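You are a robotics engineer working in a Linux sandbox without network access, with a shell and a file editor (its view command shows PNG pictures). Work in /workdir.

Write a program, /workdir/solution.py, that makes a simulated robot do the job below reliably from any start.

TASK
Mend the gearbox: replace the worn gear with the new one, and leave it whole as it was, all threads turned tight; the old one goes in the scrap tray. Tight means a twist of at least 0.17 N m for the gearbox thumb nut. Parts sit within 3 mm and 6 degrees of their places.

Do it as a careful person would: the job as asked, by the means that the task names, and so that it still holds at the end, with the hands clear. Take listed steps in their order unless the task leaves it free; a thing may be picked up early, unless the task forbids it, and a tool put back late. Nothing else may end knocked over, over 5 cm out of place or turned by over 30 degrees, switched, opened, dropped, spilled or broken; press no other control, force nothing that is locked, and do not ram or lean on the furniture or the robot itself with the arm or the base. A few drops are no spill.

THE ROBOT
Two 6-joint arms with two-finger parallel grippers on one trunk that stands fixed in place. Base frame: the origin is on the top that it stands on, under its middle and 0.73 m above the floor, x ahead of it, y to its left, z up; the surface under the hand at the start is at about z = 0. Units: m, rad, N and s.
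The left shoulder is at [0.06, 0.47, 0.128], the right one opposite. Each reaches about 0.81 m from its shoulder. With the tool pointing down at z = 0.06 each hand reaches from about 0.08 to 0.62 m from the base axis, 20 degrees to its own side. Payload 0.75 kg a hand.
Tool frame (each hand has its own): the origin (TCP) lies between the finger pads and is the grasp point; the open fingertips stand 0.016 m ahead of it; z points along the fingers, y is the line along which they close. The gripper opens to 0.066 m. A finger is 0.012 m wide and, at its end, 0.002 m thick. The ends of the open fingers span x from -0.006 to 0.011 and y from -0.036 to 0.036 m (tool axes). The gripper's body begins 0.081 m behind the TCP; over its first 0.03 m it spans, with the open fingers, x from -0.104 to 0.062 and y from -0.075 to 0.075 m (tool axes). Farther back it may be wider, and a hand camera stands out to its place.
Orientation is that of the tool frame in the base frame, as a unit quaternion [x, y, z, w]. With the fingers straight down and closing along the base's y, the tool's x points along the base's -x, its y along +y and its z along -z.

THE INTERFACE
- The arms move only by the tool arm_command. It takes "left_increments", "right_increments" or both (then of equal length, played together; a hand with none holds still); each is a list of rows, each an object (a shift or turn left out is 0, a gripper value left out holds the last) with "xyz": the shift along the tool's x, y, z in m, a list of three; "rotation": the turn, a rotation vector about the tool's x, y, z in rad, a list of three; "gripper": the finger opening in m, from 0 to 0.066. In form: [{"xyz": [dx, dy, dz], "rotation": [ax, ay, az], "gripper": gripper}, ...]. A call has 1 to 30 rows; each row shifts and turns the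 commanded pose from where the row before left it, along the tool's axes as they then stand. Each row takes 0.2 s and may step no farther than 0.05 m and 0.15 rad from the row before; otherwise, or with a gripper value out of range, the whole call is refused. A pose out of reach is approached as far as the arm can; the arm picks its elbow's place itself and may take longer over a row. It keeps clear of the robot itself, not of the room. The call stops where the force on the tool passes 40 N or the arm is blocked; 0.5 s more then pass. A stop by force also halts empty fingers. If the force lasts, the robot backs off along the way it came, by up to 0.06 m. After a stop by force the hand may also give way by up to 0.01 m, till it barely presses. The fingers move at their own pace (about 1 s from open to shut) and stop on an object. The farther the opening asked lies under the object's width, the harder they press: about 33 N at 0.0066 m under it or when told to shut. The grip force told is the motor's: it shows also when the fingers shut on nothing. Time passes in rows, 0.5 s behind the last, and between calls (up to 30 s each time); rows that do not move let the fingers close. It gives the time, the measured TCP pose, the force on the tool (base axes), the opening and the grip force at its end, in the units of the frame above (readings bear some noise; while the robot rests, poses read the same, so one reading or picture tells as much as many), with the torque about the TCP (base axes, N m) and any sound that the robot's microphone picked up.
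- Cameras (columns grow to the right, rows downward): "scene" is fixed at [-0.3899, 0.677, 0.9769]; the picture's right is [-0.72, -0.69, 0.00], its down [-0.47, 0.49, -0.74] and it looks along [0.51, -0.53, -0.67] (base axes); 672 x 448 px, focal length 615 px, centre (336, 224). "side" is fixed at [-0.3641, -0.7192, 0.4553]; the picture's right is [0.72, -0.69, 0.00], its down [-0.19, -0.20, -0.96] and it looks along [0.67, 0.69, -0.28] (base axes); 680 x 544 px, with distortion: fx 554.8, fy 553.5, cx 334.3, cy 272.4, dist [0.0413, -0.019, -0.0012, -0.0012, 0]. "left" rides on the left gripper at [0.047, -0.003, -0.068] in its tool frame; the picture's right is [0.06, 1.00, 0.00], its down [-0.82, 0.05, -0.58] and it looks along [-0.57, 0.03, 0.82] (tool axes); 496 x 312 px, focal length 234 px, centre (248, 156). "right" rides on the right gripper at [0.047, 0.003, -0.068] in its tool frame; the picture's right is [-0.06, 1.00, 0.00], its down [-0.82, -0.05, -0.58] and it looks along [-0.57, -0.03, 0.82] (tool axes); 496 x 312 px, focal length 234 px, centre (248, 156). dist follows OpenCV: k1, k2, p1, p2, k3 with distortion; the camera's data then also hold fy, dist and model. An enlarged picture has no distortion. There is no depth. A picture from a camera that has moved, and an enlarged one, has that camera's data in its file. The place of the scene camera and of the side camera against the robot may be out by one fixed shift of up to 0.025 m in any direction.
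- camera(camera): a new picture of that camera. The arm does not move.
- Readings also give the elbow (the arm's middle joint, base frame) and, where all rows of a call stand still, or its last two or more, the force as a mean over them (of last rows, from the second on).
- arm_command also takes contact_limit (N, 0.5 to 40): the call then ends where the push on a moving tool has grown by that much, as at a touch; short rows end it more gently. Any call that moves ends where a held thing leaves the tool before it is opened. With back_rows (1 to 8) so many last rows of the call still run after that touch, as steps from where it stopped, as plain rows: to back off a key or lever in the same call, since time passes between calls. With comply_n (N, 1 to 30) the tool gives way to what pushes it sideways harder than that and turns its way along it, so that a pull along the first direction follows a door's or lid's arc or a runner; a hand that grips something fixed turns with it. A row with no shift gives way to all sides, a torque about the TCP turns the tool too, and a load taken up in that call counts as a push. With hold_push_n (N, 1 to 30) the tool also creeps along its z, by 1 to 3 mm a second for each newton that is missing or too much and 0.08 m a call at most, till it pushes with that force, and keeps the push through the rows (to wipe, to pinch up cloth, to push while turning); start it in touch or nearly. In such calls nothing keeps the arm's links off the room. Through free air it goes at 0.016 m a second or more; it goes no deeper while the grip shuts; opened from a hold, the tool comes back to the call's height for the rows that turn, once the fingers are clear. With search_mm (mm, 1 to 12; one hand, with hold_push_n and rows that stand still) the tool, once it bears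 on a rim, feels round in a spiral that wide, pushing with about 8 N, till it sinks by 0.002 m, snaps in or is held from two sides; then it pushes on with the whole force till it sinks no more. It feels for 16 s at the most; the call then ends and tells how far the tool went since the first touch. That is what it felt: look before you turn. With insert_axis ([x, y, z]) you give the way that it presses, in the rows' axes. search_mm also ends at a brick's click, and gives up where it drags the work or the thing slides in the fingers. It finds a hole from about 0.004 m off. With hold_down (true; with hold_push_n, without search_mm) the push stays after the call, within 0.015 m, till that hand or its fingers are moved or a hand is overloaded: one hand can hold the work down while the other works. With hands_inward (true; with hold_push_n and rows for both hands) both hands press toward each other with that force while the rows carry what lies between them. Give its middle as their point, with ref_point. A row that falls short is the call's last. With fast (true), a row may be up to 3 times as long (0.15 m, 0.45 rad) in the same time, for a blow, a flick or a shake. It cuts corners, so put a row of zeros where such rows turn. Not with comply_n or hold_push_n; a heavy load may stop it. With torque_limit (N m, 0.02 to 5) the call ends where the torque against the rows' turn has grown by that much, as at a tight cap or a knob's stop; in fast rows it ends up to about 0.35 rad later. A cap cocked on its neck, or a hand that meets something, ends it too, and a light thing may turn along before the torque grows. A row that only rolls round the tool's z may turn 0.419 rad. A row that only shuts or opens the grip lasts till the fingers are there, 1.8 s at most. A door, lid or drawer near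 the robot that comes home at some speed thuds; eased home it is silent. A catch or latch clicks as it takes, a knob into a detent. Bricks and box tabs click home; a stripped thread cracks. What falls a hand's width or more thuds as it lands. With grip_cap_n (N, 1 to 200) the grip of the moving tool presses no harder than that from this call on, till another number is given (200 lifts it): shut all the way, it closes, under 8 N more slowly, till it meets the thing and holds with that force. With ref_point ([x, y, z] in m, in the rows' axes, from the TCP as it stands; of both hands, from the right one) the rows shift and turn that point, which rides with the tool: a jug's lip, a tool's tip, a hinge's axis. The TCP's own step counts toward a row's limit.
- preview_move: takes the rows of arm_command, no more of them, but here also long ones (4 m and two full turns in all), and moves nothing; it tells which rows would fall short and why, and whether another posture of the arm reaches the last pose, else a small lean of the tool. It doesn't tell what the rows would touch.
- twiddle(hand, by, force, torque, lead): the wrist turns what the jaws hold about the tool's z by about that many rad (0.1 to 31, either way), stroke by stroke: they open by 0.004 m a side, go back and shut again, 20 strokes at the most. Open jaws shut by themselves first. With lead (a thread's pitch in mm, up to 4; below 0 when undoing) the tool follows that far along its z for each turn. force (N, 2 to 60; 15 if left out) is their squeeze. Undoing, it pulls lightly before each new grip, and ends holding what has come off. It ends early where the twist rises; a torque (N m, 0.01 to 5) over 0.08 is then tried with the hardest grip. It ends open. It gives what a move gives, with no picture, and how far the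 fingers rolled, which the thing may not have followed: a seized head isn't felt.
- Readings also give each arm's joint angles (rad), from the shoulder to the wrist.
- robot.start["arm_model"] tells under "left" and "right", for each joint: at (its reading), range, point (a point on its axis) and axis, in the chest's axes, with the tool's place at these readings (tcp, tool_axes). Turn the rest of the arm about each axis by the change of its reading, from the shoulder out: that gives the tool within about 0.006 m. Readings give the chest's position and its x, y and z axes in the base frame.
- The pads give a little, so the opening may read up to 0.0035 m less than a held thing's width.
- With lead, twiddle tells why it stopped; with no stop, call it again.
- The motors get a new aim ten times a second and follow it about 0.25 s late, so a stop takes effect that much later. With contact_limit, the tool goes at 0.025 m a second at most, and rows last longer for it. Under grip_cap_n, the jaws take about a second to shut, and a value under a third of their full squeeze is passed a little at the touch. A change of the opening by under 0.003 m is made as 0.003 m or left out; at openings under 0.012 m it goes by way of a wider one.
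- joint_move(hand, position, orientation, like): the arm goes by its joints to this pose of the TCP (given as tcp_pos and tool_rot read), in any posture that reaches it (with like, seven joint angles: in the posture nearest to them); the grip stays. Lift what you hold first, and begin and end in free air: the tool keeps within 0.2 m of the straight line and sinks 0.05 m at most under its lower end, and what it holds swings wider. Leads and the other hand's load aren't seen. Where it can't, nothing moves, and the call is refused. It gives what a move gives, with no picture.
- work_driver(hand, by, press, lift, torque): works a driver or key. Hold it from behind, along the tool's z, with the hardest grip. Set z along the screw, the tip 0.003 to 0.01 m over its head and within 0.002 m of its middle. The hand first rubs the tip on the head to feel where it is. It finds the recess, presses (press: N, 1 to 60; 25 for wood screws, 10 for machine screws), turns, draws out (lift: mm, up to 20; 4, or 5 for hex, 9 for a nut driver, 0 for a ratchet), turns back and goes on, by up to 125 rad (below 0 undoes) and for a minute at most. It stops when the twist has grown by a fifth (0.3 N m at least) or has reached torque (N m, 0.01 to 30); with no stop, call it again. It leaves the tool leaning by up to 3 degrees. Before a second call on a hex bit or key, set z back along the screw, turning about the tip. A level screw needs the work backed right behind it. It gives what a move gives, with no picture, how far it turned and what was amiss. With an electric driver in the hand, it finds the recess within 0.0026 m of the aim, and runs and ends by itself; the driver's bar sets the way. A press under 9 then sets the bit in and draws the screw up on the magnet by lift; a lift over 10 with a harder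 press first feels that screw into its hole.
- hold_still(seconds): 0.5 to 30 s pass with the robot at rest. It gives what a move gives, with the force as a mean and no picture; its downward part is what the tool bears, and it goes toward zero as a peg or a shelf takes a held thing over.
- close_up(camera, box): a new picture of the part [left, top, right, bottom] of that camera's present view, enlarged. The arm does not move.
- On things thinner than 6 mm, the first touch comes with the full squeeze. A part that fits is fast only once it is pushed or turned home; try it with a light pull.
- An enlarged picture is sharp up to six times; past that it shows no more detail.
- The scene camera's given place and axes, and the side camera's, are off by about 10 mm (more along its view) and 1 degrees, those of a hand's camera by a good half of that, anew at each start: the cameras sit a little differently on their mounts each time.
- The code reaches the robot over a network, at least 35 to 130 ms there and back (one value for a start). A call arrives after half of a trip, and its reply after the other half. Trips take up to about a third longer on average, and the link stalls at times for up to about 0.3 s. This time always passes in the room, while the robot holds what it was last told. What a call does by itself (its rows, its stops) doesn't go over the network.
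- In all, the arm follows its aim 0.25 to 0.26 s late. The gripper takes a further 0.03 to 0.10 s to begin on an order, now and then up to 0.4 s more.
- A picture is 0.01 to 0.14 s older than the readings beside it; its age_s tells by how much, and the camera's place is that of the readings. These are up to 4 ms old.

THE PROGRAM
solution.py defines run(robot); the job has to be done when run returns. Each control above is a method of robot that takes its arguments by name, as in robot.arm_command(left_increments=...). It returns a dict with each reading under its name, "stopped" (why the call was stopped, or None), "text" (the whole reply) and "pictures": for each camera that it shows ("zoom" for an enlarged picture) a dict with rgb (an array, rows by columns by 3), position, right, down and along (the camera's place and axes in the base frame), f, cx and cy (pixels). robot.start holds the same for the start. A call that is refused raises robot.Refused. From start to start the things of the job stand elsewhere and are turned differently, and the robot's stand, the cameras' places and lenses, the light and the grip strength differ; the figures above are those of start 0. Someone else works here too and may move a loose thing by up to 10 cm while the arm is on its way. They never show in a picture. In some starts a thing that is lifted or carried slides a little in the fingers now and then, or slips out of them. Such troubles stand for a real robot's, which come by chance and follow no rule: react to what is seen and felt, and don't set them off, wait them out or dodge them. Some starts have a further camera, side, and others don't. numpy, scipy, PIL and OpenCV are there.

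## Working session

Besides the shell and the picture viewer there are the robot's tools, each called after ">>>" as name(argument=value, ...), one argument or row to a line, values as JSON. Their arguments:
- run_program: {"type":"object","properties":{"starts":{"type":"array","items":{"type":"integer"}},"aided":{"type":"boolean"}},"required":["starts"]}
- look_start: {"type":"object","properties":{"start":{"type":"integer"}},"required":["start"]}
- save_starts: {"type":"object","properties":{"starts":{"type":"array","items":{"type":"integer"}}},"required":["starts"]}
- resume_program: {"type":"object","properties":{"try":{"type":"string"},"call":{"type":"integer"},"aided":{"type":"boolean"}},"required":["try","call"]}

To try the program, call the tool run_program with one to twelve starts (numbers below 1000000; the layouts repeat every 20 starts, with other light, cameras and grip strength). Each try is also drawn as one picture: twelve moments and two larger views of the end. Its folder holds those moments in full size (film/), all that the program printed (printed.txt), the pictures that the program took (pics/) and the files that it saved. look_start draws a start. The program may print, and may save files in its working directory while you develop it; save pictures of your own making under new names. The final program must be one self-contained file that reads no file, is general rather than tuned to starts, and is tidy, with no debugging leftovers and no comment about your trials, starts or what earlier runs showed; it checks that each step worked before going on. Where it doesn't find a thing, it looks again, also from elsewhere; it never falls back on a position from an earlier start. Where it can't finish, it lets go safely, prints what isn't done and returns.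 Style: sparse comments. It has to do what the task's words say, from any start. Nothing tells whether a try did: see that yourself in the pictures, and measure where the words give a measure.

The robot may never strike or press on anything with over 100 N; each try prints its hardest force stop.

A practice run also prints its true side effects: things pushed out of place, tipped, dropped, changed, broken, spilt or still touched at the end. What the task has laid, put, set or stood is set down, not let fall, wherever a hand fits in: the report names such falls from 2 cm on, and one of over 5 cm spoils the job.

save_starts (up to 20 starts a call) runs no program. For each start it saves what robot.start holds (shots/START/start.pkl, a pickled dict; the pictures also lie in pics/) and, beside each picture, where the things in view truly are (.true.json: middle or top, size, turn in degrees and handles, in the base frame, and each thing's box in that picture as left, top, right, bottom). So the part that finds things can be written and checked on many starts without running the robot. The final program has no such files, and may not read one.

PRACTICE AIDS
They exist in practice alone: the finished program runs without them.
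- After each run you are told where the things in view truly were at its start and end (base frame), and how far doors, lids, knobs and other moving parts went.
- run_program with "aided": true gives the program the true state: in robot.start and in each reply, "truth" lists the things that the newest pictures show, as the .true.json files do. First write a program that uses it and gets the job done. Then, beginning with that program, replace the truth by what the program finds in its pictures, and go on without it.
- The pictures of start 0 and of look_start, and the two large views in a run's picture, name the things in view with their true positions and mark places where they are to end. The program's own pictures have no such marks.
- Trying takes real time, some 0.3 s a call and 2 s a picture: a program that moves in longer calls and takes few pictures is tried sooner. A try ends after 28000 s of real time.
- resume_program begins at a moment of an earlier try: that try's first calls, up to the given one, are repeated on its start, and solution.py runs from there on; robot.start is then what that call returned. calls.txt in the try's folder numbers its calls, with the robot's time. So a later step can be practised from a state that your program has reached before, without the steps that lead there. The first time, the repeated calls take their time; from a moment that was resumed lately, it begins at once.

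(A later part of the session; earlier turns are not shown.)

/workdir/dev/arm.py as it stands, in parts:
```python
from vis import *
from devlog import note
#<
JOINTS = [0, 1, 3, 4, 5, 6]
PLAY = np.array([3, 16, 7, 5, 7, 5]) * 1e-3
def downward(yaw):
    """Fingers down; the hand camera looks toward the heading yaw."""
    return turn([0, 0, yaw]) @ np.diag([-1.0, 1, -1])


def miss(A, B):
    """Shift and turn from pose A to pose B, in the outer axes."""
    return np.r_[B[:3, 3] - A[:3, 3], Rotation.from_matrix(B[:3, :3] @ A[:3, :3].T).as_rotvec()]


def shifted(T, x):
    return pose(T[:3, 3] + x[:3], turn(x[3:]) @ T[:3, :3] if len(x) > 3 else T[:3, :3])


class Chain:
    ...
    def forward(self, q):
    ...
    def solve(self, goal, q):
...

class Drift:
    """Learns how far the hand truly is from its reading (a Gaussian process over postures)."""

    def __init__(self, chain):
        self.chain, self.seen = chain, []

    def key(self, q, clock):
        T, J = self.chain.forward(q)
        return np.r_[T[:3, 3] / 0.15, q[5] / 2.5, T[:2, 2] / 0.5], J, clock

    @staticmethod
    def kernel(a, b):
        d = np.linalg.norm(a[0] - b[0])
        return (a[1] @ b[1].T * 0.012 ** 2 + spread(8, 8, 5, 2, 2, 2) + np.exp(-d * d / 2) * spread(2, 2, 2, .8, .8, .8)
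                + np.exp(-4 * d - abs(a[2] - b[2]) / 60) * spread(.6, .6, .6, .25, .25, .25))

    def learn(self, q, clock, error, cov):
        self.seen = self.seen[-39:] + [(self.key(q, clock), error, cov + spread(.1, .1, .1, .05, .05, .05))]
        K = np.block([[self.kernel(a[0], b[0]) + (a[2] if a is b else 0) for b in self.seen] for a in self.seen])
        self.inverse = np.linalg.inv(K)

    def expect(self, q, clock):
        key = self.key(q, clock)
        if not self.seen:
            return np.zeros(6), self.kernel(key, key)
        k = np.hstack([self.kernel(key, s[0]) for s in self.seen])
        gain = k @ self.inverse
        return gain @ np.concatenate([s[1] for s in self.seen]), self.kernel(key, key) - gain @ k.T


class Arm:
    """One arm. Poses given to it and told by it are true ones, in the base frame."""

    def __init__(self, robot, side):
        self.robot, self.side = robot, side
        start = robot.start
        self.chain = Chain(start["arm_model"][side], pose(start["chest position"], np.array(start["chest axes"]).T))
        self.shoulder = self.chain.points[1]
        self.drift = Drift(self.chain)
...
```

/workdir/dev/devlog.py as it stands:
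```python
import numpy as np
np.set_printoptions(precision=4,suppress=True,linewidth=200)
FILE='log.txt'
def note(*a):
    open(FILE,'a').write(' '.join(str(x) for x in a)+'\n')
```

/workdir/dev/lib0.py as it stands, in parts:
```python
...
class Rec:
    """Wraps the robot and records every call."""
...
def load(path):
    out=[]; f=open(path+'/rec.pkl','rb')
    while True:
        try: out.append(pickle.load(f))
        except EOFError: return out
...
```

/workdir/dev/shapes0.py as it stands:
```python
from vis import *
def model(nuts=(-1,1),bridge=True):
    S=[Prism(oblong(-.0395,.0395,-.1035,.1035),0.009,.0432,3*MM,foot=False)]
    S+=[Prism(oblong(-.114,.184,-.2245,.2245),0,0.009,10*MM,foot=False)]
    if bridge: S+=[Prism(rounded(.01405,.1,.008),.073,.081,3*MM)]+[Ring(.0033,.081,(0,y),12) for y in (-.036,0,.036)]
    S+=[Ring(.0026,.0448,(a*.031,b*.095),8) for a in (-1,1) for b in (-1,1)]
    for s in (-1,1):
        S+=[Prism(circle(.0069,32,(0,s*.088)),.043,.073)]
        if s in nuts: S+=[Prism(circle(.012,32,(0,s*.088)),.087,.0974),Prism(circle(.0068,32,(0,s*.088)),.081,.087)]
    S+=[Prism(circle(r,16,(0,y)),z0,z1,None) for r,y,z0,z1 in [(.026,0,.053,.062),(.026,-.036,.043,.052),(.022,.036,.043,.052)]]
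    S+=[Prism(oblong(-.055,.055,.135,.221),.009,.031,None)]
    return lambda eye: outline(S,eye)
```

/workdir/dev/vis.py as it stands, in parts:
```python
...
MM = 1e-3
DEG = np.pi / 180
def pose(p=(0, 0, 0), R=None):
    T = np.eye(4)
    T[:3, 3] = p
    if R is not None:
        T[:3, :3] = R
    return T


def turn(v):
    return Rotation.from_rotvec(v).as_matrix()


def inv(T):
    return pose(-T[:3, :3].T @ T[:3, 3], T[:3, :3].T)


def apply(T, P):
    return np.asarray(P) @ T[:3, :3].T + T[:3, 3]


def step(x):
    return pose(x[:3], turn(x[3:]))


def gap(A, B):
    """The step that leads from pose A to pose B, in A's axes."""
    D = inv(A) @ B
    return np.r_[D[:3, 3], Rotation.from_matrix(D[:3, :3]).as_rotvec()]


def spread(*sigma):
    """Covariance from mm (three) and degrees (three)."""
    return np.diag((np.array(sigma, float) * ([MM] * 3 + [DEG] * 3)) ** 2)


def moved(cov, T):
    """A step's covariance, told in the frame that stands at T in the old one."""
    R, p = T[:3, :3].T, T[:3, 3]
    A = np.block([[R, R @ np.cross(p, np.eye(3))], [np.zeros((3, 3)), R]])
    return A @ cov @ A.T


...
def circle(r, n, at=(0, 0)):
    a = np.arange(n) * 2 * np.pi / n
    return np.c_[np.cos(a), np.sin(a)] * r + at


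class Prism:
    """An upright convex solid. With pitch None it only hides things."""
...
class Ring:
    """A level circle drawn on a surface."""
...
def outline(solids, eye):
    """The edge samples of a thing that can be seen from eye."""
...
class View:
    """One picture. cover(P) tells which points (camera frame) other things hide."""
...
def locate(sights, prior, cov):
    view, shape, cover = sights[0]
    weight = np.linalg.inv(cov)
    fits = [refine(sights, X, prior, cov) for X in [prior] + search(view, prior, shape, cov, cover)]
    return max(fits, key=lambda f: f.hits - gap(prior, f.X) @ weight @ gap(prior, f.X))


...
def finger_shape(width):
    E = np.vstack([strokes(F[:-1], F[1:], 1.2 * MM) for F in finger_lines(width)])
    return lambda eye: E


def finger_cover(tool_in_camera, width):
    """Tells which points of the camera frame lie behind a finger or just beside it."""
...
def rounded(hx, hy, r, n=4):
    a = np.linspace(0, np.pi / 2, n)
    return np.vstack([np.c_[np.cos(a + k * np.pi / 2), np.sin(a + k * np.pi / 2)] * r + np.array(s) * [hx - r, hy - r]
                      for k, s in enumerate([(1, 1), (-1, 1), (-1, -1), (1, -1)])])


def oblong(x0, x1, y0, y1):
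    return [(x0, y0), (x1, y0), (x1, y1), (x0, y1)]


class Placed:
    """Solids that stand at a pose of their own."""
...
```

View /workdir/view/m.png

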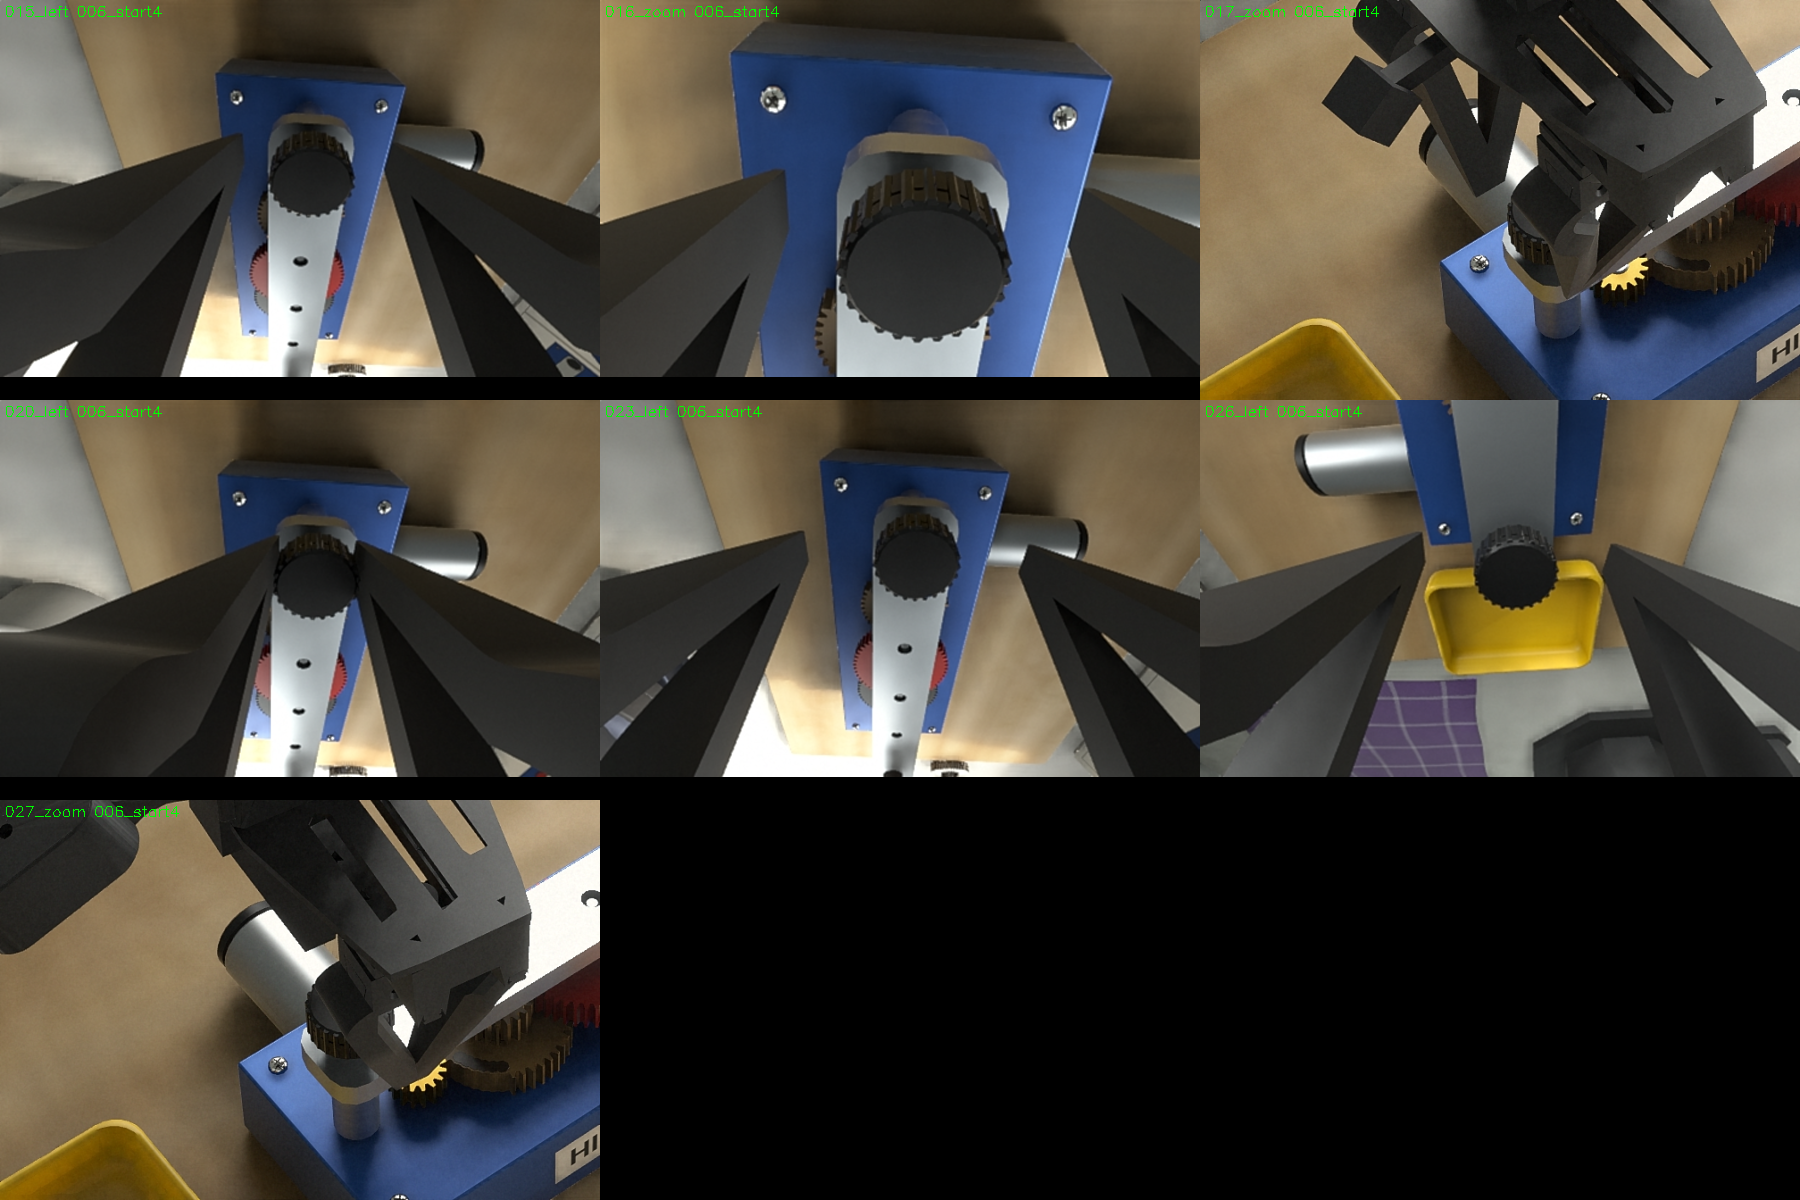

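```bash
cd /workdir && python3 - <<'E'
import sys; sys.path.insert(0,'dev')
from lib0 import *; from arm import *
R=load('runs/006_start4')
st=R[0][2]
ch=Chain(st['arm_model']['left'],pose(st['chest position']))
print(ch.range, ch.axes, ch.points, ch.tool)
for n,k,r,t in R[1:]:
    if 'left_tcp_pos' in r:
        rd=pose(r['left_tcp_pos'],Rotation.from_quat(r['left_tool_rot']).as_matrix())
        j=np.array(r['left_joint angles'])[JOINTS]; q=ch.solve(rd,j)
        print(n,r['clock'],j,np.round((q-j)*1e3,1),r['left_contact_force'],r['left_moment'])
E
cat runs/006_start4/calls.txt | head -40
```

```text
[[-3.0543  3.0543]
 [-1.8151  1.2217]
 [ 0.0349  3.1067]
 [-3.0543  3.0543]
 [-1.8326  2.1991]
 [-3.0543  3.0543]] [[ 0.      0.     -1.    ]
 [ 0.1831  0.9831  0.    ]
 [ 0.1831  0.9831  0.    ]
 [-0.9604  0.1789 -0.2134]
 [ 0.1831  0.9831  0.    ]
 [ 0.007  -0.0013  1.    ]] [[0.06   0.4699 0.0801]
 [0.06   0.4699 0.1281]
 [0.0309 0.4753 0.4326]
 [0.223  0.4395 0.4752]
 [0.319  0.4217 0.4966]
 [0.3183 0.4218 0.3918]] [[-1.     -0.002  -0.0062  0.3177]
 [-0.002   1.      0.0013  0.4219]
 [ 0.0062  0.0014 -1.      0.2968]
 [ 0.      0.      0.      1.    ]]
arm_command 3.9 [ 1.253  0.045  1.665 -0.016  1.452 -0.318] [-0.5  0.2  0.9  0.5 -1.8  0.9] [-1.9, 7.1, -2.8] [0.18, 0.08, -0.02]
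arm_command 6.1 [ 1.253  0.045  1.663 -0.016  1.45  -0.319] [ 0.7  0.4  0.2 -0.4  0.8  0.4] [-1.3, 6.4, -1.1] [0.13, 0.05, 0.04]
arm_command 7.5 [ 1.22   0.058  1.843  0.059  1.243 -0.346] [-0.8  0.   0.2  0.2  0.5 -0.1] [0.6, -1.4, 2.5] [0.2, 0.03, 0.01]
arm_command 9.2 [ 1.225  0.065  1.845  0.059  1.241 -0.332] [ 0.2 -1.2  0.4  0.3 -1.5  0. ] [1.1, -0.9, 1.5] [0.17, 0.06, -0.02]
arm_command 10.2 [ 1.222  0.066  1.845  0.059  1.239 -0.335] [ 0.8  0.6  0.  -0.7  0.9  0.9] [-0.9, -0.2, 2.6] [0.16, 0.08, 0.03]
arm_command 11.2 [ 1.218  0.068  1.845  0.059  1.239 -0.339] [ 0.6 -1.2  1.2 -0.7 -0.2  0.6] [-1.0, 0.9, 1.3] [0.12, 0.04, 0.03]
arm_command 12.1 [ 1.218  0.068  1.845  0.059  1.236 -0.347] [-0.   0.2  1.2  0.3 -1.  -0.9] [0.2, 0.3, 2.5] [0.2, 0.04, 0.01]
arm_command 13.1 [ 1.216  0.059  1.847  0.063  1.234 -0.34 ] [ 0.2  0.7  1.  -0.6 -0.4 -0.7] [2.0, -7.3, 1.7] [0.21, 0.05, -0.05]
arm_command 15.0 [ 1.218  0.087  1.883  0.063  1.178 -0.34 ] [ 0.7  0.5  1.2 -0.3 -1.4 -0.4] [-0.1, 0.3, 2.1] [0.12, 0.03, 0.01]
arm_command 17.4 [ 1.223  0.089  1.885  0.061  1.178 -0.335] [-0.2  0.3  0.8 -1.2 -1.5 -0.2] [1.6, -0.6, 8.3] [0.15, 0.29, -0.03]
twiddle 72.2 [ 1.225  0.096  1.859  0.066  1.199 -0.339] [-1.  -0.3  1.   1.9 -0.2 -1.1] [-0.5, -0.3, 0.8] [0.09, 0.06, 0.0]
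twiddle 146.0 [1.222 0.089 1.861 0.068 1.203 2.667] [-0.5 -0.3 -0.   2.4  1.3 -0.1] [0.7, 0.3, 0.6] [0.06, 0.04, -0.01]
1 3.9 s arm_command
2 3.9 s camera
3 6.1 s arm_command
4 7.5 s arm_command
5 7.7 s camera
6 9.2 s arm_command
7 10.2 s arm_command
8 11.2 s arm_command
9 12.1 s arm_command
10 13.1 s arm_command
11 13.1 s camera
12 15.0 s arm_command
13 15.0 s camera
14 16.1 s close_up
15 16.2 s close_up
16 17.4 s arm_command
17 17.4 s camera
18 72.2 s twiddle
19 72.3 s camera
20 146.0 s twiddle
21 146.0 s camera
22 146.5 s close_up
```

```bash
cd /workdir && cp dev/arm.py dev/arm_v1.py && python3 - <<'E'
s=open('dev/arm.py').read()
head=s[:s.index('class Arm:')]
body='''class Friction:
    """Learns where each joint's aim rests, and how far it has to lead before the joint slides."""

    def __init__(self):
        self.rest, self.play = np.zeros(6), PLAY.copy()
        self.cov = np.array([np.diag([4e-3, 0.3 * p]) ** 2 for p in PLAY])

    def doubt(self, amount):
        self.cov[:, 0, 0] += np.square(amount)

    def learn(self, way, lag, travel):
        self.doubt(4e-4 + 0.01 * np.minimum(travel, 0.5))
        self.cov[:, 1, 1] += (PLAY * (0.02 + 0.3 * np.minimum(travel, 0.5))) ** 2
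        for j in np.flatnonzero(way):
            h = np.array([1, way[j]])
            gain = self.cov[j] @ h / (h @ self.cov[j] @ h + (8e-4 + 0.03 * min(travel[j], 0.05)) ** 2)
            change = gain * (lag[j] - self.rest[j] - way[j] * self.play[j])
            self.rest[j] += change[0]
            self.play[j] = np.clip(self.play[j] + change[1], 0.2 * PLAY[j], 3 * PLAY[j])
            self.cov[j] -= np.outer(gain, h @ self.cov[j])


class Arm:
    """One arm. Poses given to it and told by it are true ones, in the base frame."""

    def __init__(self, robot, side):
        self.robot, self.side = robot, side
        start = robot.start
        self.chain = Chain(start["arm_model"][side], pose(start["chest position"], np.array(start["chest axes"]).T))
        self.shoulder = self.chain.points[1]
        self.drift, self.friction = Drift(self.chain), Friction()
        self.take(start)
        self.aim = self.q.copy()
        self.told_mount = self.mount = inv(View(start["pictures"][side]).told) @ self.reading
        self.mount_known = False

    def take(self, reply):
        s = self.side
        self.reply, self.clock = reply, reply["clock"]
        self.width, self.force = reply[s + "_width"], np.array(reply[s + "_contact_force"])
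        self.reading = pose(reply[s + "_tcp_pos"], Rotation.from_quat(reply[s + "_tool_rot"]).as_matrix())
        self.q = self.chain.solve(self.reading, np.array(reply[s + "_joint angles"])[JOINTS])

    def here(self):
        return shifted(self.reading, self.drift.expect(self.q, self.clock)[0])

    def joints_for(self, goal, q=None):
        q = self.q if q is None else q
        for _ in range(2):
            q = self.chain.solve(shifted(goal, -self.drift.expect(q, self.clock)[0]), q)
        return q

    def rows(self, aims):
        """Turns joint aims into rows of tool steps."""
        rows, last = [], self.chain.forward(self.aim)[0]
        for q in aims:
            T = self.chain.forward(q)[0]
            x = gap(last, T)
            n = int(max(np.linalg.norm(x[:3]) / 0.049, np.linalg.norm(x[3:]) / 0.149)) + 1
            for k in range(n):
                xyz = turn(-x[3:] * k / n) @ x[:3] / n
                rows.append({"xyz": np.round(xyz, 6).tolist(), "rotation": np.round(x[3:] / n, 6).tolist()})
            last = T
        self.aim = np.array(aims[-1])
        return rows

    def roll_rows(self, by, most=0.41):
        """Rows that turn the wrist by so much, anticlockwise seen from behind the hand."""
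        n = int(abs(by) / most) + 1
        self.aim[5] += by
        return [{"rotation": [0, 0, -by / n]} for _ in range(n)]

    def play(self, rows, **options):
        for i in range(0, len(rows), 30):
            self.take(self.robot.arm_command(**{self.side + "_increments": rows[i:i + 30]}, **options))
            if self.reply["stopped"]:
                note("    STOP", self.reply["stopped"])
                self.rebase()
                return False
        return True

    def rebase(self):
        self.aim = self.q.copy()
        self.friction.rest[:] = 0
        self.friction.doubt(2 * PLAY)

    def follow(self, path, width=None, free=True, hold=1, **options):
        """Leads the joints along a path, taking up each one's friction play, and then eases off."""
        friction, before = self.friction, self.q
        aims, last, way, run = [], self.q, np.zeros(6), np.zeros(6)
        for q in path:
            going = np.abs(q - last) > 5e-4
            run = np.where(going & (np.sign(q - last) != way), 0, run) + going * np.abs(q - last)
            way = np.where(going, np.sign(q - last), way)
            last = np.where(going, q, last)
            aims.append(last + friction.rest + way * friction.play)
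        rows = self.rows(aims + aims[-1:] * hold + [last + friction.rest])
        if width is not None:
            rows[0]["gripper"] = float(width)
        if not self.play(rows, **options):
            return False
        note("    went", np.round((last - before) * 1e3, 1), "short", np.round((last - self.q) * 1e3, 1),
             "rest", np.round(friction.rest * 1e3, 1), "play", np.round(friction.play * 1e3, 1))
        if free:
            friction.learn(way, aims[-1] - self.q, run)
        return True

    def line(self, goal, pace=0.03, start=None, q=None):
        """Joint path of a straight move that starts and ends softly."""
        A = self.here() if start is None else start
        q = self.q if q is None else q
        x = miss(A, goal)
        a, b = miss(self.chain.forward(q)[0], A), self.drift.expect(self.joints_for(goal, q), self.clock)[0]
        n = int(np.ceil(1.25 * max(np.linalg.norm(x[:3]) / pace, np.linalg.norm(x[3:]) / 0.14, 1e-6)))
        path = []
        for t in np.arange(1, n + 1) / n:
            t = 0.3 * t + 0.7 * t * t * (3 - 2 * t)
            q = self.chain.solve(shifted(shifted(A, t * x), -(a + t * (b - a))), q)
            path.append(q)
        return path

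    def move(self, *goals, pace=0.03, **options):
        path, start = [], None
        for goal in goals:
            path += self.line(goal, pace, start, path[-1] if path else None)
            start = goal
        return self.follow(path, **options)

    def settle(self, goal, point=(0, 0, 0), side=0.4 * MM, height=1.2 * MM, lean=0.5 * DEG, tries=5):
        """Creeps until a point of the tool is at its place, moving as few joints as possible."""
        goal, lever = goal @ pose(point), goal[:3, :3] @ point
        scale = 1 / np.array([side, side, height, lean, lean, lean])
        for attempt in range(tries + 1):
            e = miss(self.here() @ pose(point), goal) * scale
            note("    settle", self.side, np.round(e / scale / ([MM] * 3 + [DEG] * 3), 1))
            if max(np.hypot(e[0], e[1]), abs(e[2]), np.hypot(e[3], e[4]), abs(e[5])) < 1:
                return True
            if attempt == tries:
                break
            J = self.chain.forward(self.q)[1]
            J = np.vstack([J[:3] + np.cross(J[3:].T, lever).T, J[3:]]) * scale[:, None]
            options = []
            for code in range(1, 64):
                used = (code >> np.arange(6)) & 1 > 0
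                dq = np.zeros(6)
                dq[used] = np.linalg.lstsq(J[:, used], e, rcond=None)[0]
                options.append((((J @ dq - e) ** 2).sum() + ((J * 8e-4)[:, used] ** 2).sum(), code, dq))
            dq = min(options)[2]
            if not self.follow([self.q + dq / max(1, np.abs(dq).max() / 0.1)]):
                break
        return False

    def grip(self, width, **options):
        self.play([{"gripper": float(width)}], **options)

    def picture(self, box=None):
        if box is None:
            view = View(self.robot.camera(camera=self.side)["pictures"][self.side])
        else:
            view = View(self.robot.close_up(camera=self.side, box=[int(b) for b in box])["pictures"]["zoom"])
        self.reading = view.told @ self.told_mount
        self.q = self.chain.solve(self.reading, self.q)
        return view
'''
open('dev/arm.py','w').write(head+body)
E
cat > solution.py <<'E'
import sys,os,time
sys.path.insert(0,'/workdir/dev')
from lib0 import Rec
from arm import *
from shapes0 import *
def run(robot):
    robot=Rec(robot)
    T={o['name']:o for o in robot.start['truth']}
    G=pose(T['middle gear']['centre'][:2]+[0])
    L=Arm(robot,'left')
    def at(x,y,z,yaw=-90): return G@pose((x,y,z),downward(yaw*DEG))
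    def look(sh,zoom=False):
        t=time.process_time()
        v=L.picture()
        if not L.mount_known:
            L.mount=locate([(v,finger_shape(L.width),None)],L.told_mount,moved(spread(4,4,9,.5,.5,.5),L.told_mount)).X; L.mount_known=True
        e,cov=L.drift.expect(L.q,L.clock); H=L.here(); B=np.kron(np.eye(2),H[:3,:3].T)
        cov=moved(B@cov@B.T*2+spread(.5,.5,.5,.2,.2,.2),inv(H)@G)
        f=locate([(v,sh,finger_cover(L.mount,L.width))],L.mount@inv(H)@G,cov)
        Tt=G@inv(f.X)@L.mount
        L.drift.learn(L.q,L.clock,miss(L.reading,Tt),B.T@moved(f.cov,inv(G)@Tt)@B*4)
        note('look',L.clock,round(f.share,2),'surprise',np.round(miss(H,Tt)/([MM]*3+[DEG]*3),2),'at',np.round((inv(G)@Tt)[:3,3]*1e3,1),'err',np.round(miss(L.reading,Tt)/([MM]*3+[DEG]*3),2),'q',L.q)
    sh=model()
    L.move(at(0,.088,.19)); look(sh)
    L.grip(0.040)
    L.move(at(0,.088,.125)); look(sh)
    L.settle(at(0,.088,.122)); look(sh)
    q5=L.q[5]
    for a in (-1.6,-2.9,1.0,2.0,2.9):
        t=L.clock
        try: L.play(L.roll_rows(a-L.aim[5],1.2),fast=True)
        except robot.Refused as e:
            note('refused',e); L.aim[5]=L.q[5]; L.play(L.roll_rows(a-L.aim[5]))
        note('roll took',L.clock-t,L.q[5],L.aim[5]); look(sh)
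    L.play(L.roll_rows(q5-L.aim[5])); look(sh)
    for z in (.118,.113,.108):
        L.move(at(0,.088,z),pace=0.008); L.settle(at(0,.088,z))
    look(sh)
    g=at(0,.088,.103)
    L.move(g,pace=0.008); L.settle(g,height=0.8*MM); look(sh)
    L.grip(0.032)
    for k in range(10):
        t=L.clock
        rows=L.roll_rows(-2.9-L.aim[5])+[{'gripper':0.0}]
        L.play(rows); note('closed',L.clock-t,L.width,L.reply['left_finger_force'],L.here()[:3,3]-G[:3,3],L.force)
        z0=L.here()[2,3]
        dq=L.joints_for(shifted(L.here(),np.array([0,0,.004])))-L.q
        dq[[0,3,5]]=0
        base=L.q+L.friction.rest; base[5]=L.aim[5]
        rows=L.rows([base+dq+np.sign(dq)*L.friction.play])+L.roll_rows(2.9-L.aim[5])
        L.play(rows); note('turned',k,L.clock-t,L.width,L.here()[:3,3]-G[:3,3],'dz',L.here()[2,3]-z0,L.force,L.reply['left_moment'],L.q[5])
        if L.here()[2,3]-z0>0.003: break
        base=L.q+L.friction.rest; base[5]=L.aim[5]
        L.play(L.rows([base])+[{'gripper':0.032}])
        r=robot.close_up(camera='scene',box=[220,270,330,345]); note(L.clock-t,[(o['centre'],o['yaw'],o['foot_top_z']) for o in r.get('truth',[]) if 'nut' in o['name']])
    H=L.here(); L.move(shifted(H,np.array([0,0,.03])),pace=.01)
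    L.picture()
    r=robot.close_up(camera='scene',box=[220,250,330,325]); note([o for o in r.get('truth',[]) if 'nut' in o['name']])
E
```

```text
(no output)
```

>>> run_program(
  starts=[4],
  aided=true,
)

```text
start 4: the program ran to its end; ended at 96 s after 64 calls; force stops 0; side effects: none; picture: runs/007_start4/film.png
truly, at the start (base frame, m): output gear middle [0.175, -0.001, 0.048], turned -90.0 degrees; new gear middle [0.248, -0.208, 0.014], turned 92.0 degrees; middle gear middle [0.175, 0.035, 0.058], turned -90.0 degrees; bearing bridge middle [0.175, 0.035, 0.077], turned -90.0 degrees; gearbox thumb nut middle [0.175, 0.123, 0.089], turned -90.0 degrees; gearbox thumb nut middle [0.175, -0.053, 0.089], turned -90.0 degrees; worn gear middle [0.175, 0.071, 0.053], turned -90.0 degrees; scrap top [0.175, 0.213, 0.013], turned -90.0 degrees; dust cloth middle [0.351, 0.424, 0.001], its own corners [[0.218, 0.56, 0.002], [0.214, 0.3, 0.001], [0.477, 0.293, 0.001], [0.48, 0.553, 0.002]], 100% lying open; scrap tray middle [0.175, 0.213, 0.02], turned -90.0 degrees
truly, at the end (base frame, m): output gear middle [0.171, 0.008, 0.048], turned -87.0 degrees; new gear middle [0.248, -0.207, 0.014], turned 92.0 degrees; middle gear middle [0.169, 0.044, 0.058], turned -87.0 degrees; bearing bridge middle [0.17, 0.044, 0.077], turned -87.0 degrees; gearbox thumb nut middle [0.165, 0.132, 0.094], turned -177.0 degrees; gearbox thumb nut middle [0.174, -0.044, 0.089], turned -87.0 degrees; worn gear middle [0.168, 0.08, 0.053], turned -87.0 degrees; scrap top [0.175, 0.214, 0.013], turned -90.0 degrees; gearbox case middle [0.194, 0.046, 0.049], turned -87.0 degrees; scrap tray middle [0.175, 0.214, 0.02], turned -90.0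 degrees; gearbox board middle [0.21, 0.037, 0.005], turned -90.0 degrees; gearbox leaflet middle [0.488, 0.035, 0.133], turned -91.0 degrees; dust cloth middle [0.351, 0.424, 0.001], its own corners [[0.218, 0.56, 0.002], [0.214, 0.3, 0.001], [0.477, 0.293, 0.001], [0.48, 0.553, 0.002]], 100% lying open
```

```bash
cd /workdir; cat runs/007_start4/log.txt | cut -c1-260
```

```text
    went [1066.3  319.3   17.7    0.2 -345.2 -506.4] short [ -4.4 -12.5  -4.2  14.4   5.   -6.3] rest [0. 0. 0. 0. 0. 0.] play [ 3. 16.  7.  5.  7.  5.]
look 4.1 0.71 surprise [ 2.08 -4.98 -1.57  0.75 -3.17 -1.4 ] at [  5.1  83.6 182.5] err [ 2.08 -4.98 -1.57  0.75 -3.17 -1.4 ] q [ 1.2516  0.0411  1.6689 -0.0172  1.4474 -0.3184]
    went [ -33.9   21.5  172.    72.4 -198.9  -29.7] short [-0.2 -2.3  1.5  2.5 -1.3 -1.6] rest [-3.9 -6.2 -2.8 12.2  3.7 -5.3] play [ 2.9 10.8  7.7  3.3  6.4  5.4]
look 7.9 0.67 surprise [-0.8   0.4  -0.7   0.08  0.03 -0.51] at [  1.5  89.1 123.3] err [ 1.26 -4.42 -2.32  0.79 -3.05 -1.94] q [ 1.2178  0.0659  1.8393  0.0519  1.2492 -0.3439]
    settle left [-1.5 -1.1 -1.3 -0.5  0.2  0.4]
    went [  0.    0.    5.2   9.4 -10.3   3.1] short [ 1.8  1.7 -0.6 -2.7 -1.1 -2.4] rest [-3.9 -7.1 -2.  13.2  2.9 -6.3] play [ 2.9 10.   8.1  4.   6.5  5.4]
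    settle left [-0.1 -0.4 -0.4  0.  -0.4 -0.3]
look 9.8 0.64 surprise [ 0.11 -0.01 -0.12  0.   -0.01 -0.02] at [  1.8  89.1 122. ] err [ 1.37 -4.41 -2.4   0.8  -3.05 -1.94] q [ 1.2133  0.0657  1.8439  0.0598  1.2422 -0.3406]
refused row 1 steps farther than a row can; nothing moved
roll took 2.1999999999999993 -1.5866606570820183 -1.6
look 12.0 0.63 surprise [-1.78  2.01  1.11  0.06 -0.09 -0.26] at [  1.9  90.2 122.9] err [-0.35 -2.41 -1.09  0.82 -3.11 -2.07] q [ 1.2127  0.0689  1.8412  0.0535  1.2386 -1.5908]
refused row 1 steps farther than a row can; nothing moved
roll took 2.1999999999999993 -2.8982387870356874 -2.9
look 14.2 0.64 surprise [ 1.45  2.22 -1.45  0.11  0.37  0.12] at [  1.8  91.9 121.6] err [ 0.78  0.24 -2.39  0.95 -2.6  -1.92] q [ 1.2143  0.0689  1.8414  0.0589  1.2357 -2.9036]
refused row 1 steps farther than a row can; nothing moved
roll took 3.1999999999999993 0.9843611849128885 1.0
look 17.4 0.69 surprise [ 2.29  1.97 -0.59 -0.03 -0.12 -0.54] at [  4.1  90.5 121.4] err [ 4.3  -2.87 -3.12  0.74 -3.14 -2.26] q [1.215  0.0653 1.8443 0.0605 1.2418 0.9869]
refused row 1 steps farther than a row can; nothing moved
roll took 2.0 1.994607777533559 2.0
look 19.4 0.62 surprise [-0.75  1.57  0.65  0.31  0.25  0.06] at [  3.7  91.6 121.8] err [ 4.13 -0.68 -2.53  1.19 -2.8  -2.11] q [1.2161 0.0666 1.8432 0.0616 1.2389 1.9993]
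refused row 1 steps farther than a row can; nothing moved
roll took 2.1000000000000014 2.9037408425497353 2.9
look 21.5 0.68 surprise [-2.2   0.35 -0.09 -0.17  0.14 -0.1 ] at [  2.3  92.2 121.5] err [ 2.03  0.63 -2.64  1.07 -2.55 -2.2 ] q [1.2151 0.0688 1.8411 0.0614 1.2369 2.9037]
look 24.3 0.64 surprise [ 0.02 -0.05 -0.08 -0.02  0.02  0.12] at [  2.3  89.5 121.7] err [ 1.49 -4.28 -2.35  0.79 -3.04 -1.84] q [ 1.2131  0.0664  1.8445  0.0579  1.242  -0.3279]
    went [  7.5   3.2   9.1   0.  -17.8  -9.8] short [ 3.1  1.3 -0.5  0.1  1.1  0.9] rest [-3.9 -7.1 -2.4 11.9  2.2 -7.6] play [ 2.9 10.   7.9  3.2  6.5  4.4]
    settle left [-1.2 -0.3 -0.3  0.1  0.1 -0.1]
    went [3.4 1.  0.  0.  0.  1.4] short [-0.9  0.3  1.3  2.  -1.2 -5.1] rest [-2.1 -6.6 -2.6 11.9  2.6 -7.3] play [ 3.6 10.4  7.8  3.2  6.5  4.2]
    settle left [-0.1  0.2 -0.4  0.   0.1 -0.2]
    went [ -1.    6.8  10.7   2.8 -16.3  -5.7] short [ 2.7  2.8 -2.1  1.6 -1.6 -0.7] rest [-2.5 -6.5 -2.6 11.9  2.6 -9.2] play [ 3.5 10.5  7.8  3.2  6.5  3. ]
    settle left [-0.9 -1.3 -0.4 -0.1  0.1 -0.2]
    went [ 0.   1.7  0.   6.7 -4.3 -5.4] short [-0.7 -0.1  1.6 -1.1 -0.8 -1.8] rest [-1.3 -5.7 -3.3 12.7  2.  -9.5] play [ 2.6 11.   7.7  3.4  6.6  3.2]
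    settle left [ 0.3  0.4 -0.3  0.2 -0.3 -0.1]
    went [ 0.   0.8  0.  -2.5  1.2  0. ] short [-0.8 -1.2 -1.8  4.4 -4.5 -3.4] rest [ -1.3  -5.8  -3.3  12.3   1.6 -10.1] play [ 2.6 10.9  7.7  3.4  6.6  3.4]
    settle left [-0.  -1.6  1.  -0.4 -0.1 -0.1]
    went [ 0.  -2.3  0.   3.1 -7.3 -2.8] short [-0.8 -3.8  1.9  0.8  2.   3.1] rest [ -1.3  -6.1  -3.3  14.3  -0.6 -10.1] play [ 2.6 10.7  7.7  1.9  4.5  3.4]
    settle left [-0.2  0.9  1.   0.2 -0.   0.3]
    went [ 0.  -2.6  0.   0.   4.6  4.8] short [ 0.3 -2.5  0.2 -0.   4.4 -0.6] rest [-1.3 -8.  -3.3 14.6 -0.  -8.8] play [ 2.6 12.6  7.7  2.1  4.1  3.1]
    settle left [-0.3  0.9  0.9  0.2 -0.  -0.1]
    went [ 0.  -2.4  0.   0.   4.8 -0.8] short [-0.4 -1.9 -0.2  2.2 -0.9  2.1] rest [-1.3 -8.7 -3.3 14.6  1.5 -9. ] play [ 2.6 13.3  7.7  2.1  5.1  3. ]
    settle left [-0.1 -0.3  0.8 -0.2 -0.   0.2]
    went [  0.    4.6   9.3   1.  -16.7   2.7] short [-1.2 -0.3  0.9 -2.4  0.3 -0.7] rest [-1.3 -9.3 -3.3 14.6  1.2 -8.2] play [ 2.6 13.7  7.7  2.1  4.9  2.8]
    settle left [ 0.6  0.6 -0.1  0.1 -0.1 -0. ]
    went [ 0.   0.   0.  -4.   1.5  0.9] short [-2.   0.5  0.   4.7 -0.4 -7.2] rest [-1.3 -9.4 -2.9 13.4  1.3 -8.5] play [ 2.6 13.6  7.7  1.8  4.9  2.7]
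    settle left [-0.1 -0.1 -0.3 -0.1  0.3 -0.2]
look 37.0 0.66 surprise [-0.29 -0.42  0.03 -0.1   0.05 -0.09] at [  1.6  88.2 107.9] err [ 1.23 -4.29 -2.2   0.7  -3.01 -2.08] q [ 1.2201  0.0843  1.8705  0.05    1.1953 -0.3323]
    went [  0.    4.4  12.3   8.1 -18.7  -4.5] short [-1.4  1.   0.5 -1.7 -0.4 -0.5] rest [ -1.3  -9.4  -2.9  15.3   1.1 -11.1] play [ 2.6 13.6  7.7  1.   4.8  2. ]
    settle left [ 0.5  0.3 -0.5  0.1 -0.1 -0. ]
    went [ 0.   1.3  0.  -3.3  0.   1. ] short [-0.7  0.5  0.5  0.7 -1.3 -1.2] rest [ -1.3  -9.1  -2.7  14.8   1.  -11.2] play [ 2.6 13.8  7.7  1.   4.9  2. ]
    settle left [ 0.1 -0.  -0.3 -0.1  0.1 -0. ]
look 40.7 0.63 surprise [-0.08 -0.39 -0.09 -0.07  0.05 -0.02] at [  1.5  88.5 102.9] err [ 1.17 -4.48 -2.26  0.66 -2.96 -2.11] q [ 1.2189  0.0897  1.8816  0.0516  1.1797 -0.3364]
closed 2.700000000000003 0.0225 33.2 [-0.0029  0.0916  0.1035] [-1.3  2.5  0.5]
turned 0 6.600000000000001 0.0225 [-0.0018  0.0945  0.1048] dz 0.0012977970229680058 [ 1.   0.8 -4.6] [0.19, 0.22, -0.02] 2.9017995561101193
7.700000000000003 [([0.174, 0.126, 0.09], -119.0, [0.082, 0.099]), ([0.175, -0.05, 0.089], -90.0, [0.081, 0.098])]
closed 4.5 0.0228 32.7 [-0.0042  0.0938  0.1053] [0.1 3.3 0.6]
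turned 1 8.200000000000003 0.0228 [-0.0036  0.0958  0.1066] dz 0.0012784967031744948 [-0.4  2.4 -5.7] [-0.14, 0.11, -0.02] 2.8978659051302422
9.399999999999999 [([0.172, 0.127, 0.091], -149.0, [0.083, 0.1]), ([0.175, -0.049, 0.089], -89.0, [0.081, 0.098])]
closed 4.399999999999999 0.023 32.8 [-0.0059  0.0948  0.1071] [ 0.2  0.1 -0.2]
turned 2 8.300000000000004 0.023 [-0.0053  0.0959  0.109 ] dz 0.0018691410848912376 [  0.5  -1.2 -10. ] [-0.09, 0.18, -0.02] 2.9028982042083267
9.399999999999999 [([0.17, 0.128, 0.092], -179.0, [0.084, 0.101]), ([0.175, -0.048, 0.089], -89.0, [0.081, 0.098])]
closed 4.400000000000006 0.023 33.0 [-0.0076  0.0952  0.1098] [-0.5  3.  -0.5]
turned 3 8.200000000000003 0.0225 [-0.0068  0.0965  0.1118] dz 0.00195613939142808 [-0.4  3.1 -8.2] [-0.24, 0.21, -0.04] 2.8984365887397328
9.400000000000006 [([0.169, 0.129, 0.093], 151.0, [0.085, 0.102]), ([0.175, -0.047, 0.089], -88.0, [0.081, 0.098])]
closed 4.3999999999999915 0.0225 33.0 [-0.0091  0.096   0.1123] [1.1 0.4 1.4]
turned 4 8.099999999999994 0.0225 [-0.0097  0.0974  0.1144] dz 0.0020503613123808856 [-1.7  3.1 -8.5] [-0.16, 0.12, -0.04] 2.897393472885367
9.299999999999997 [([0.166, 0.13, 0.094], 119.0, [0.086, 0.103]), ([0.175, -0.046, 0.089], -87.0, [0.081, 0.098])]
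closed 4.400000000000006 0.0225 32.9 [-0.0119  0.0968  0.1154] [0.7 2.1 0.5]
    STOP stopped in row 7 (left hand): the held thing left the tool; the commanded pose is now the measured one
turned 5 6.099999999999994 0.0 [-0.0123  0.0931  0.1193] dz 0.003964564074945637 [ 1.7 -0.7 -2.7] [0.01, 0.03, 0.03] -0.9497855833670987
    went [  0.  -29.6 -66.7  -0.6  96.4   1.9] short [  0.1 -10.    0.5   0.8  -2.4  -5.3] rest [0. 0. 0. 0. 0. 0.] play [ 2.6 13.9  7.7  1.   4.9  1.9]
[{'name': 'gearbox thumb nut', 'centre': [0.165, 0.132, 0.094], 'size': [0.024, 0.024, 0.017], 'yaw': -177.0, 'tilt': 0, 'foot_top_z': [0.086, 0.103]}, {'name': 'gearbox thumb nut', 'centre': [0.174, -0.044, 0.089], 'size': [0.024, 0.024, 0.017], 'yaw': -87.0,
```

```bash
cd /workdir
python3 - <<'E'
s=open('dev/arm.py').read()
a=s.index('class Drift:'); b=s.index('class Friction:')
s=s[:a]+s[b:]
s=s.replace('''        self.drift, self.friction = Drift(self.chain), Friction()
''','''        self.friction, self.bias = Friction(), np.zeros(12)
''')
s=s.replace('''        self.mount_known = False
''','''        self.fingers, self.last_look = None, self.q
''')
s=s.replace('''    def here(self):
        return shifted(self.reading, self.drift.expect(self.q, self.clock)[0])
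''','''    def error(self, q):
        """How far the hand truly is from its reading."""
        return self.chain.forward(q)[1] @ self.bias[:6] + self.bias[6:]

    def here(self):
        return shifted(self.reading, self.error(self.q))

    def eye(self):
        return self.here() @ inv(self.mount)
''')
s=s.replace('-self.drift.expect(q, self.clock)[0]','-self.error(q)')
s=s.replace('self.drift.expect(self.joints_for(goal, q), self.clock)[0]','self.error(self.joints_for(goal, q))')
s+='''

class Survey:
    """A Kalman filter for the gearbox's place, each arm's reading error and its camera's mount."""

    def __init__(self, case, arms):
        self.case, self.arms = case, arms
        one = [np.eye(6) * 0.012 ** 2, spread(6, 6, 5, 2.5, 2.5, 2.5), spread(2.5, 1.2, 0.05, 0.4, 0.4, 0.02)]
        self.cov = block_diag(np.diag([15 * MM, 15 * MM, 2.5 * DEG]) ** 2, *one, *one)

    def stir(self, shift, twist):
        self.cov[:3, :3] += np.diag([shift, shift, twist]) ** 2

    def slot(self, arm):
        return 3 + 18 * self.arms.index(arm)

    def doubt(self, arm, cov):
        i = self.slot(arm) + 6
        self.cov[i:i + 6, i:i + 6] += cov

    def effect(self, arm):
        """How the state's errors show in the hand's pose as seen against the gearbox."""
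        T, J = arm.here(), arm.chain.forward(arm.q)[1]
        d, i = T[:3, 3] - self.case[:3, 3], self.slot(arm)
        H = np.zeros((6, len(self.cov)))
        H[[0, 1, 5, 0, 1], [0, 1, 2, 2, 2]] = -1, -1, -1, d[1], -d[0]
        H[:, i:i + 18] = np.c_[J, np.eye(6), -np.kron(np.eye(2), T[:3, :3])]
        return H

    def expect(self, arm):
        """The gearbox's pose in the camera's frame, and its covariance."""
        travel = np.abs(arm.q - arm.last_look) @ [0.3, 0.3, 0.2, 0.1, 0.1, 0.01]
        arm.last_look = arm.q
        self.doubt(arm, spread(1, 1, 1, .35, .35, .35) * (0.02 + travel / 0.1))
        T, H = arm.here(), self.effect(arm)
        H = np.kron(np.eye(2), T[:3, :3].T) @ H
        return arm.mount @ inv(T) @ self.case, moved(H @ self.cov @ H.T, inv(T) @ self.case)

    def learn(self, arm, X, cov):
        T, H = self.case @ inv(X) @ arm.mount, self.effect(arm)
        A = np.kron(np.eye(2), T[:3, :3])
        noise = A @ moved(cov, inv(self.case) @ T) @ A.T + spread(.1, .1, .1, .05, .05, .05)
        gain = self.cov @ H.T @ np.linalg.inv(H @ self.cov @ H.T + noise)
        x = gain @ miss(arm.here(), T)
        self.cov -= gain @ H @ self.cov
        self.cov = (self.cov + self.cov.T) / 2
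        self.case = shifted(self.case, np.array([x[0], x[1], 0, 0, 0, x[2]]))
        for each in self.arms:
            i = self.slot(each)
            each.bias = each.bias + x[i:i + 12]
            each.mount = each.mount @ step(x[i + 12:i + 18])
'''
s=s.replace('from devlog import note','from devlog import note\nfrom scipy.linalg import block_diag')
open('dev/arm.py','w').write(s)
E
cat > dev/harness.py <<'E'
"""Dev harness: recording robot, checkpoints."""
import pickle, os, time
from devlog import note
class Rec:
    def __init__(s,robot,base=0):
        s._r=robot; s.start=robot.start; s.Refused=robot.Refused; s.n=base; s._f=open('rec.pkl','wb'); pickle.dump(('start',{},robot.start,None),s._f); s.tag=None; s.truth={}
    def __getattr__(s,n):
        if n.startswith('__'): raise AttributeError(n)
        f=getattr(s._r,n)
        def g(**k):
            r=f(**k); s.n+=1; pickle.dump((n,k,r,s.tag),s._f); s._f.flush()
            if r.get('truth'): s.truth=r['truth']
            return r
        return g
def checkpoint(job,name):
    r=job.robot
    job.robot=None
    for a in job.arms: a.robot=None
    pickle.dump((job,r.n),open('cp_%s.pkl'%name,'wb'))
    job.robot=r
    for a in job.arms: a.robot=r
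    note('CHECKPOINT',name,'call',r.n,'clock',max(a.clock for a in job.arms),time.strftime('%H:%M:%S'))
def restore(robot,path):
    job,n=pickle.load(open(path,'rb'))
    job.robot=Rec(robot,n)
    for a in job.arms: a.robot=job.robot
    return job
E
cat > dev/job0.py <<'E'
from arm import *
from harness import *
U=np.array([MM]*3+[DEG]*3)
STUD=0.088
def nut_solids(): return [Prism(circle(.012,32),.006,.0164,1.5*MM),Prism(circle(.0068,32),0,.006,1.5*MM)]
class Shape:
    def __init__(s,solids): s.solids=solids
    def __call__(s,eye): return outline(s.solids,eye)
class Job:
    def __init__(self,robot,case):
        self.robot=robot
        self.arms=[Arm(robot,'left'),Arm(robot,'right')]
        self.survey=Survey(case,self.arms)
        self.nuts={1:0.0,-1:0.0}; self.bridge=True; self.gears={-1,0,1}
    def at(self,x,y,z,yaw=-90): return self.survey.case@pose((x,y,z),downward(yaw*DEG))
    def gearbox(self):
        S=[Prism(oblong(-.0395,.0395,-.1035,.1035),0.009,.0432,3*MM,foot=False)]
        if self.bridge: S+=[Prism(rounded(.01405,.1,.008),.073,.081,3*MM)]+[Ring(.0033,.081,(0,y),12) for y in (-.036,0,.036)]
        S+=[Ring(.0026,.0448,(a*.031,b*.095),8) for a in (-1,1) for b in (-1,1)]
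        for s in (-1,1):
            S+=[Prism(circle(.0069,32,(0,s*.088)),.043,.073)]
            if s in self.nuts: S+=[Placed(pose((0,s*.088,.081+self.nuts[s])),[Prism(circle(.0125,16),.006,.0174,None),Prism(circle(.0068,16),0,.006,None)])]
        S+=[Prism(circle(r,16,(0,y)),z0,z1,None) for k,r,y,z0,z1 in [(0,.026,0,.053,.062),(-1,.026,-.036,.043,.052),(1,.022,.036,.043,.052)] if k in self.gears]
        S+=[Prism(oblong(-.055,.055,.135,.221),.009,.031,None)]
        return Shape(S)
    def look(self,arm):
        v=arm.picture()
        if arm.fingers is None:
            arm.mount=arm.fingers=locate([(v,finger_shape(arm.width),None)],arm.told_mount,moved(spread(4,4,9,.5,.5,.5),arm.told_mount)).X
        prior,cov=self.survey.expect(arm); H=arm.here(); G=self.survey.case
        self.cover=finger_cover(arm.fingers,arm.width)
        f=locate([(v,self.gearbox(),self.cover)],prior,2*cov+spread(.5,.5,.5,.2,.2,.2))
        s=miss(H,G@inv(f.X)@arm.mount)
        if f.share>0.35: self.survey.learn(arm,f.X,4*f.cov)
        note('look',arm.clock,round(f.share,2),int(f.hits),'surprise',np.round(s/U,2),'at',np.round((inv(self.survey.case)@arm.here())[:3,3]*1e3,1),'G',np.round(miss(np.eye(4),self.survey.case)[[0,1,5]]/U[[0,1,5]],1),'m',np.round(gap(arm.fingers,arm.mount)/U,2))
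        return v
    def find(self,arm,v,shape,T,cov):
        f=locate([(v,shape,self.cover)],inv(arm.eye())@T,cov)
        return arm.eye()@f.X,f
E
cat > solution.py <<'E'
import sys,os,time
sys.path.insert(0,'/workdir/dev')
from job0 import *
def run(robot):
    robot=Rec(robot)
    T={o['name']:o for o in robot.start['truth']}
    J=Job(robot,pose(T['middle gear']['centre'][:2]+[0])); L,R=J.arms; at=J.at; look=J.look
    def tn(): return [(o['centre'],o['yaw'],o['foot_top_z']) for o in robot.truth if 'nut' in o['name']]
    L.move(at(0,.088,.19),width=0.04); look(L)
    L.move(at(0,.088,.125)); look(L)
    for a in (1.4,2.9,-1.0,-2.9):
        L.play(L.roll_rows(a-L.aim[5])); look(L)
    def over(z):
        H=L.here(); yaw=np.arctan2(-H[1,0],-H[0,0])
        return pose(apply(J.survey.case,[0,.088,z]),downward(yaw))
    L.settle(over(.12)); look(L)
    L.move(over(.099),pace=.008,width=.034); 
    nut=Shape(nut_solids())
    for k in range(9):
        t=L.clock
        v=look(L)
        P,f=J.find(L,v,nut,J.survey.case@pose((0,.088,.081+J.nuts[1])),spread(.3,.3,1.5,.1,.1,.1))
        note('NUT',np.round((inv(J.survey.case)@P)[:3,3]*1e3,2),'count',J.nuts[1],round(f.share,2),tn())
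        L.settle(over(.099+J.nuts[1]),height=1.2*MM)
        if k==5: checkpoint(J,'nut5')
        L.play([{'gripper':0.0}]+L.roll_rows(2.9-L.aim[5])); J.nuts[1]+=5.8/6.283*MM
        note('turned',k,L.clock-t,L.width,np.round((inv(J.survey.case)@L.here())[:3,3]*1e3,1),L.force,L.reply['left_moment'],L.q[5])
        J.survey.stir(1*MM,.5*DEG)
        if k>=5:
            z0=L.here()[2,3]; L.move(shifted(L.here(),np.array([0,0,.004])),free=False)
            note('pull dz',L.here()[2,3]-z0,L.force,L.width)
            if L.here()[2,3]-z0>0.0025: break
        L.play([{'gripper':0.034}]+L.roll_rows(-2.9-L.aim[5]))
    L.move(shifted(L.here(),np.array([0,0,.02])),pace=.01)
    look(L); note(tn(),L.width)
    L.play(L.roll_rows(-.33-L.aim[5])); look(L); L.picture([166,60,330,163])
    checkpoint(J,'nutoff')
E
```

```text
(no output)
```

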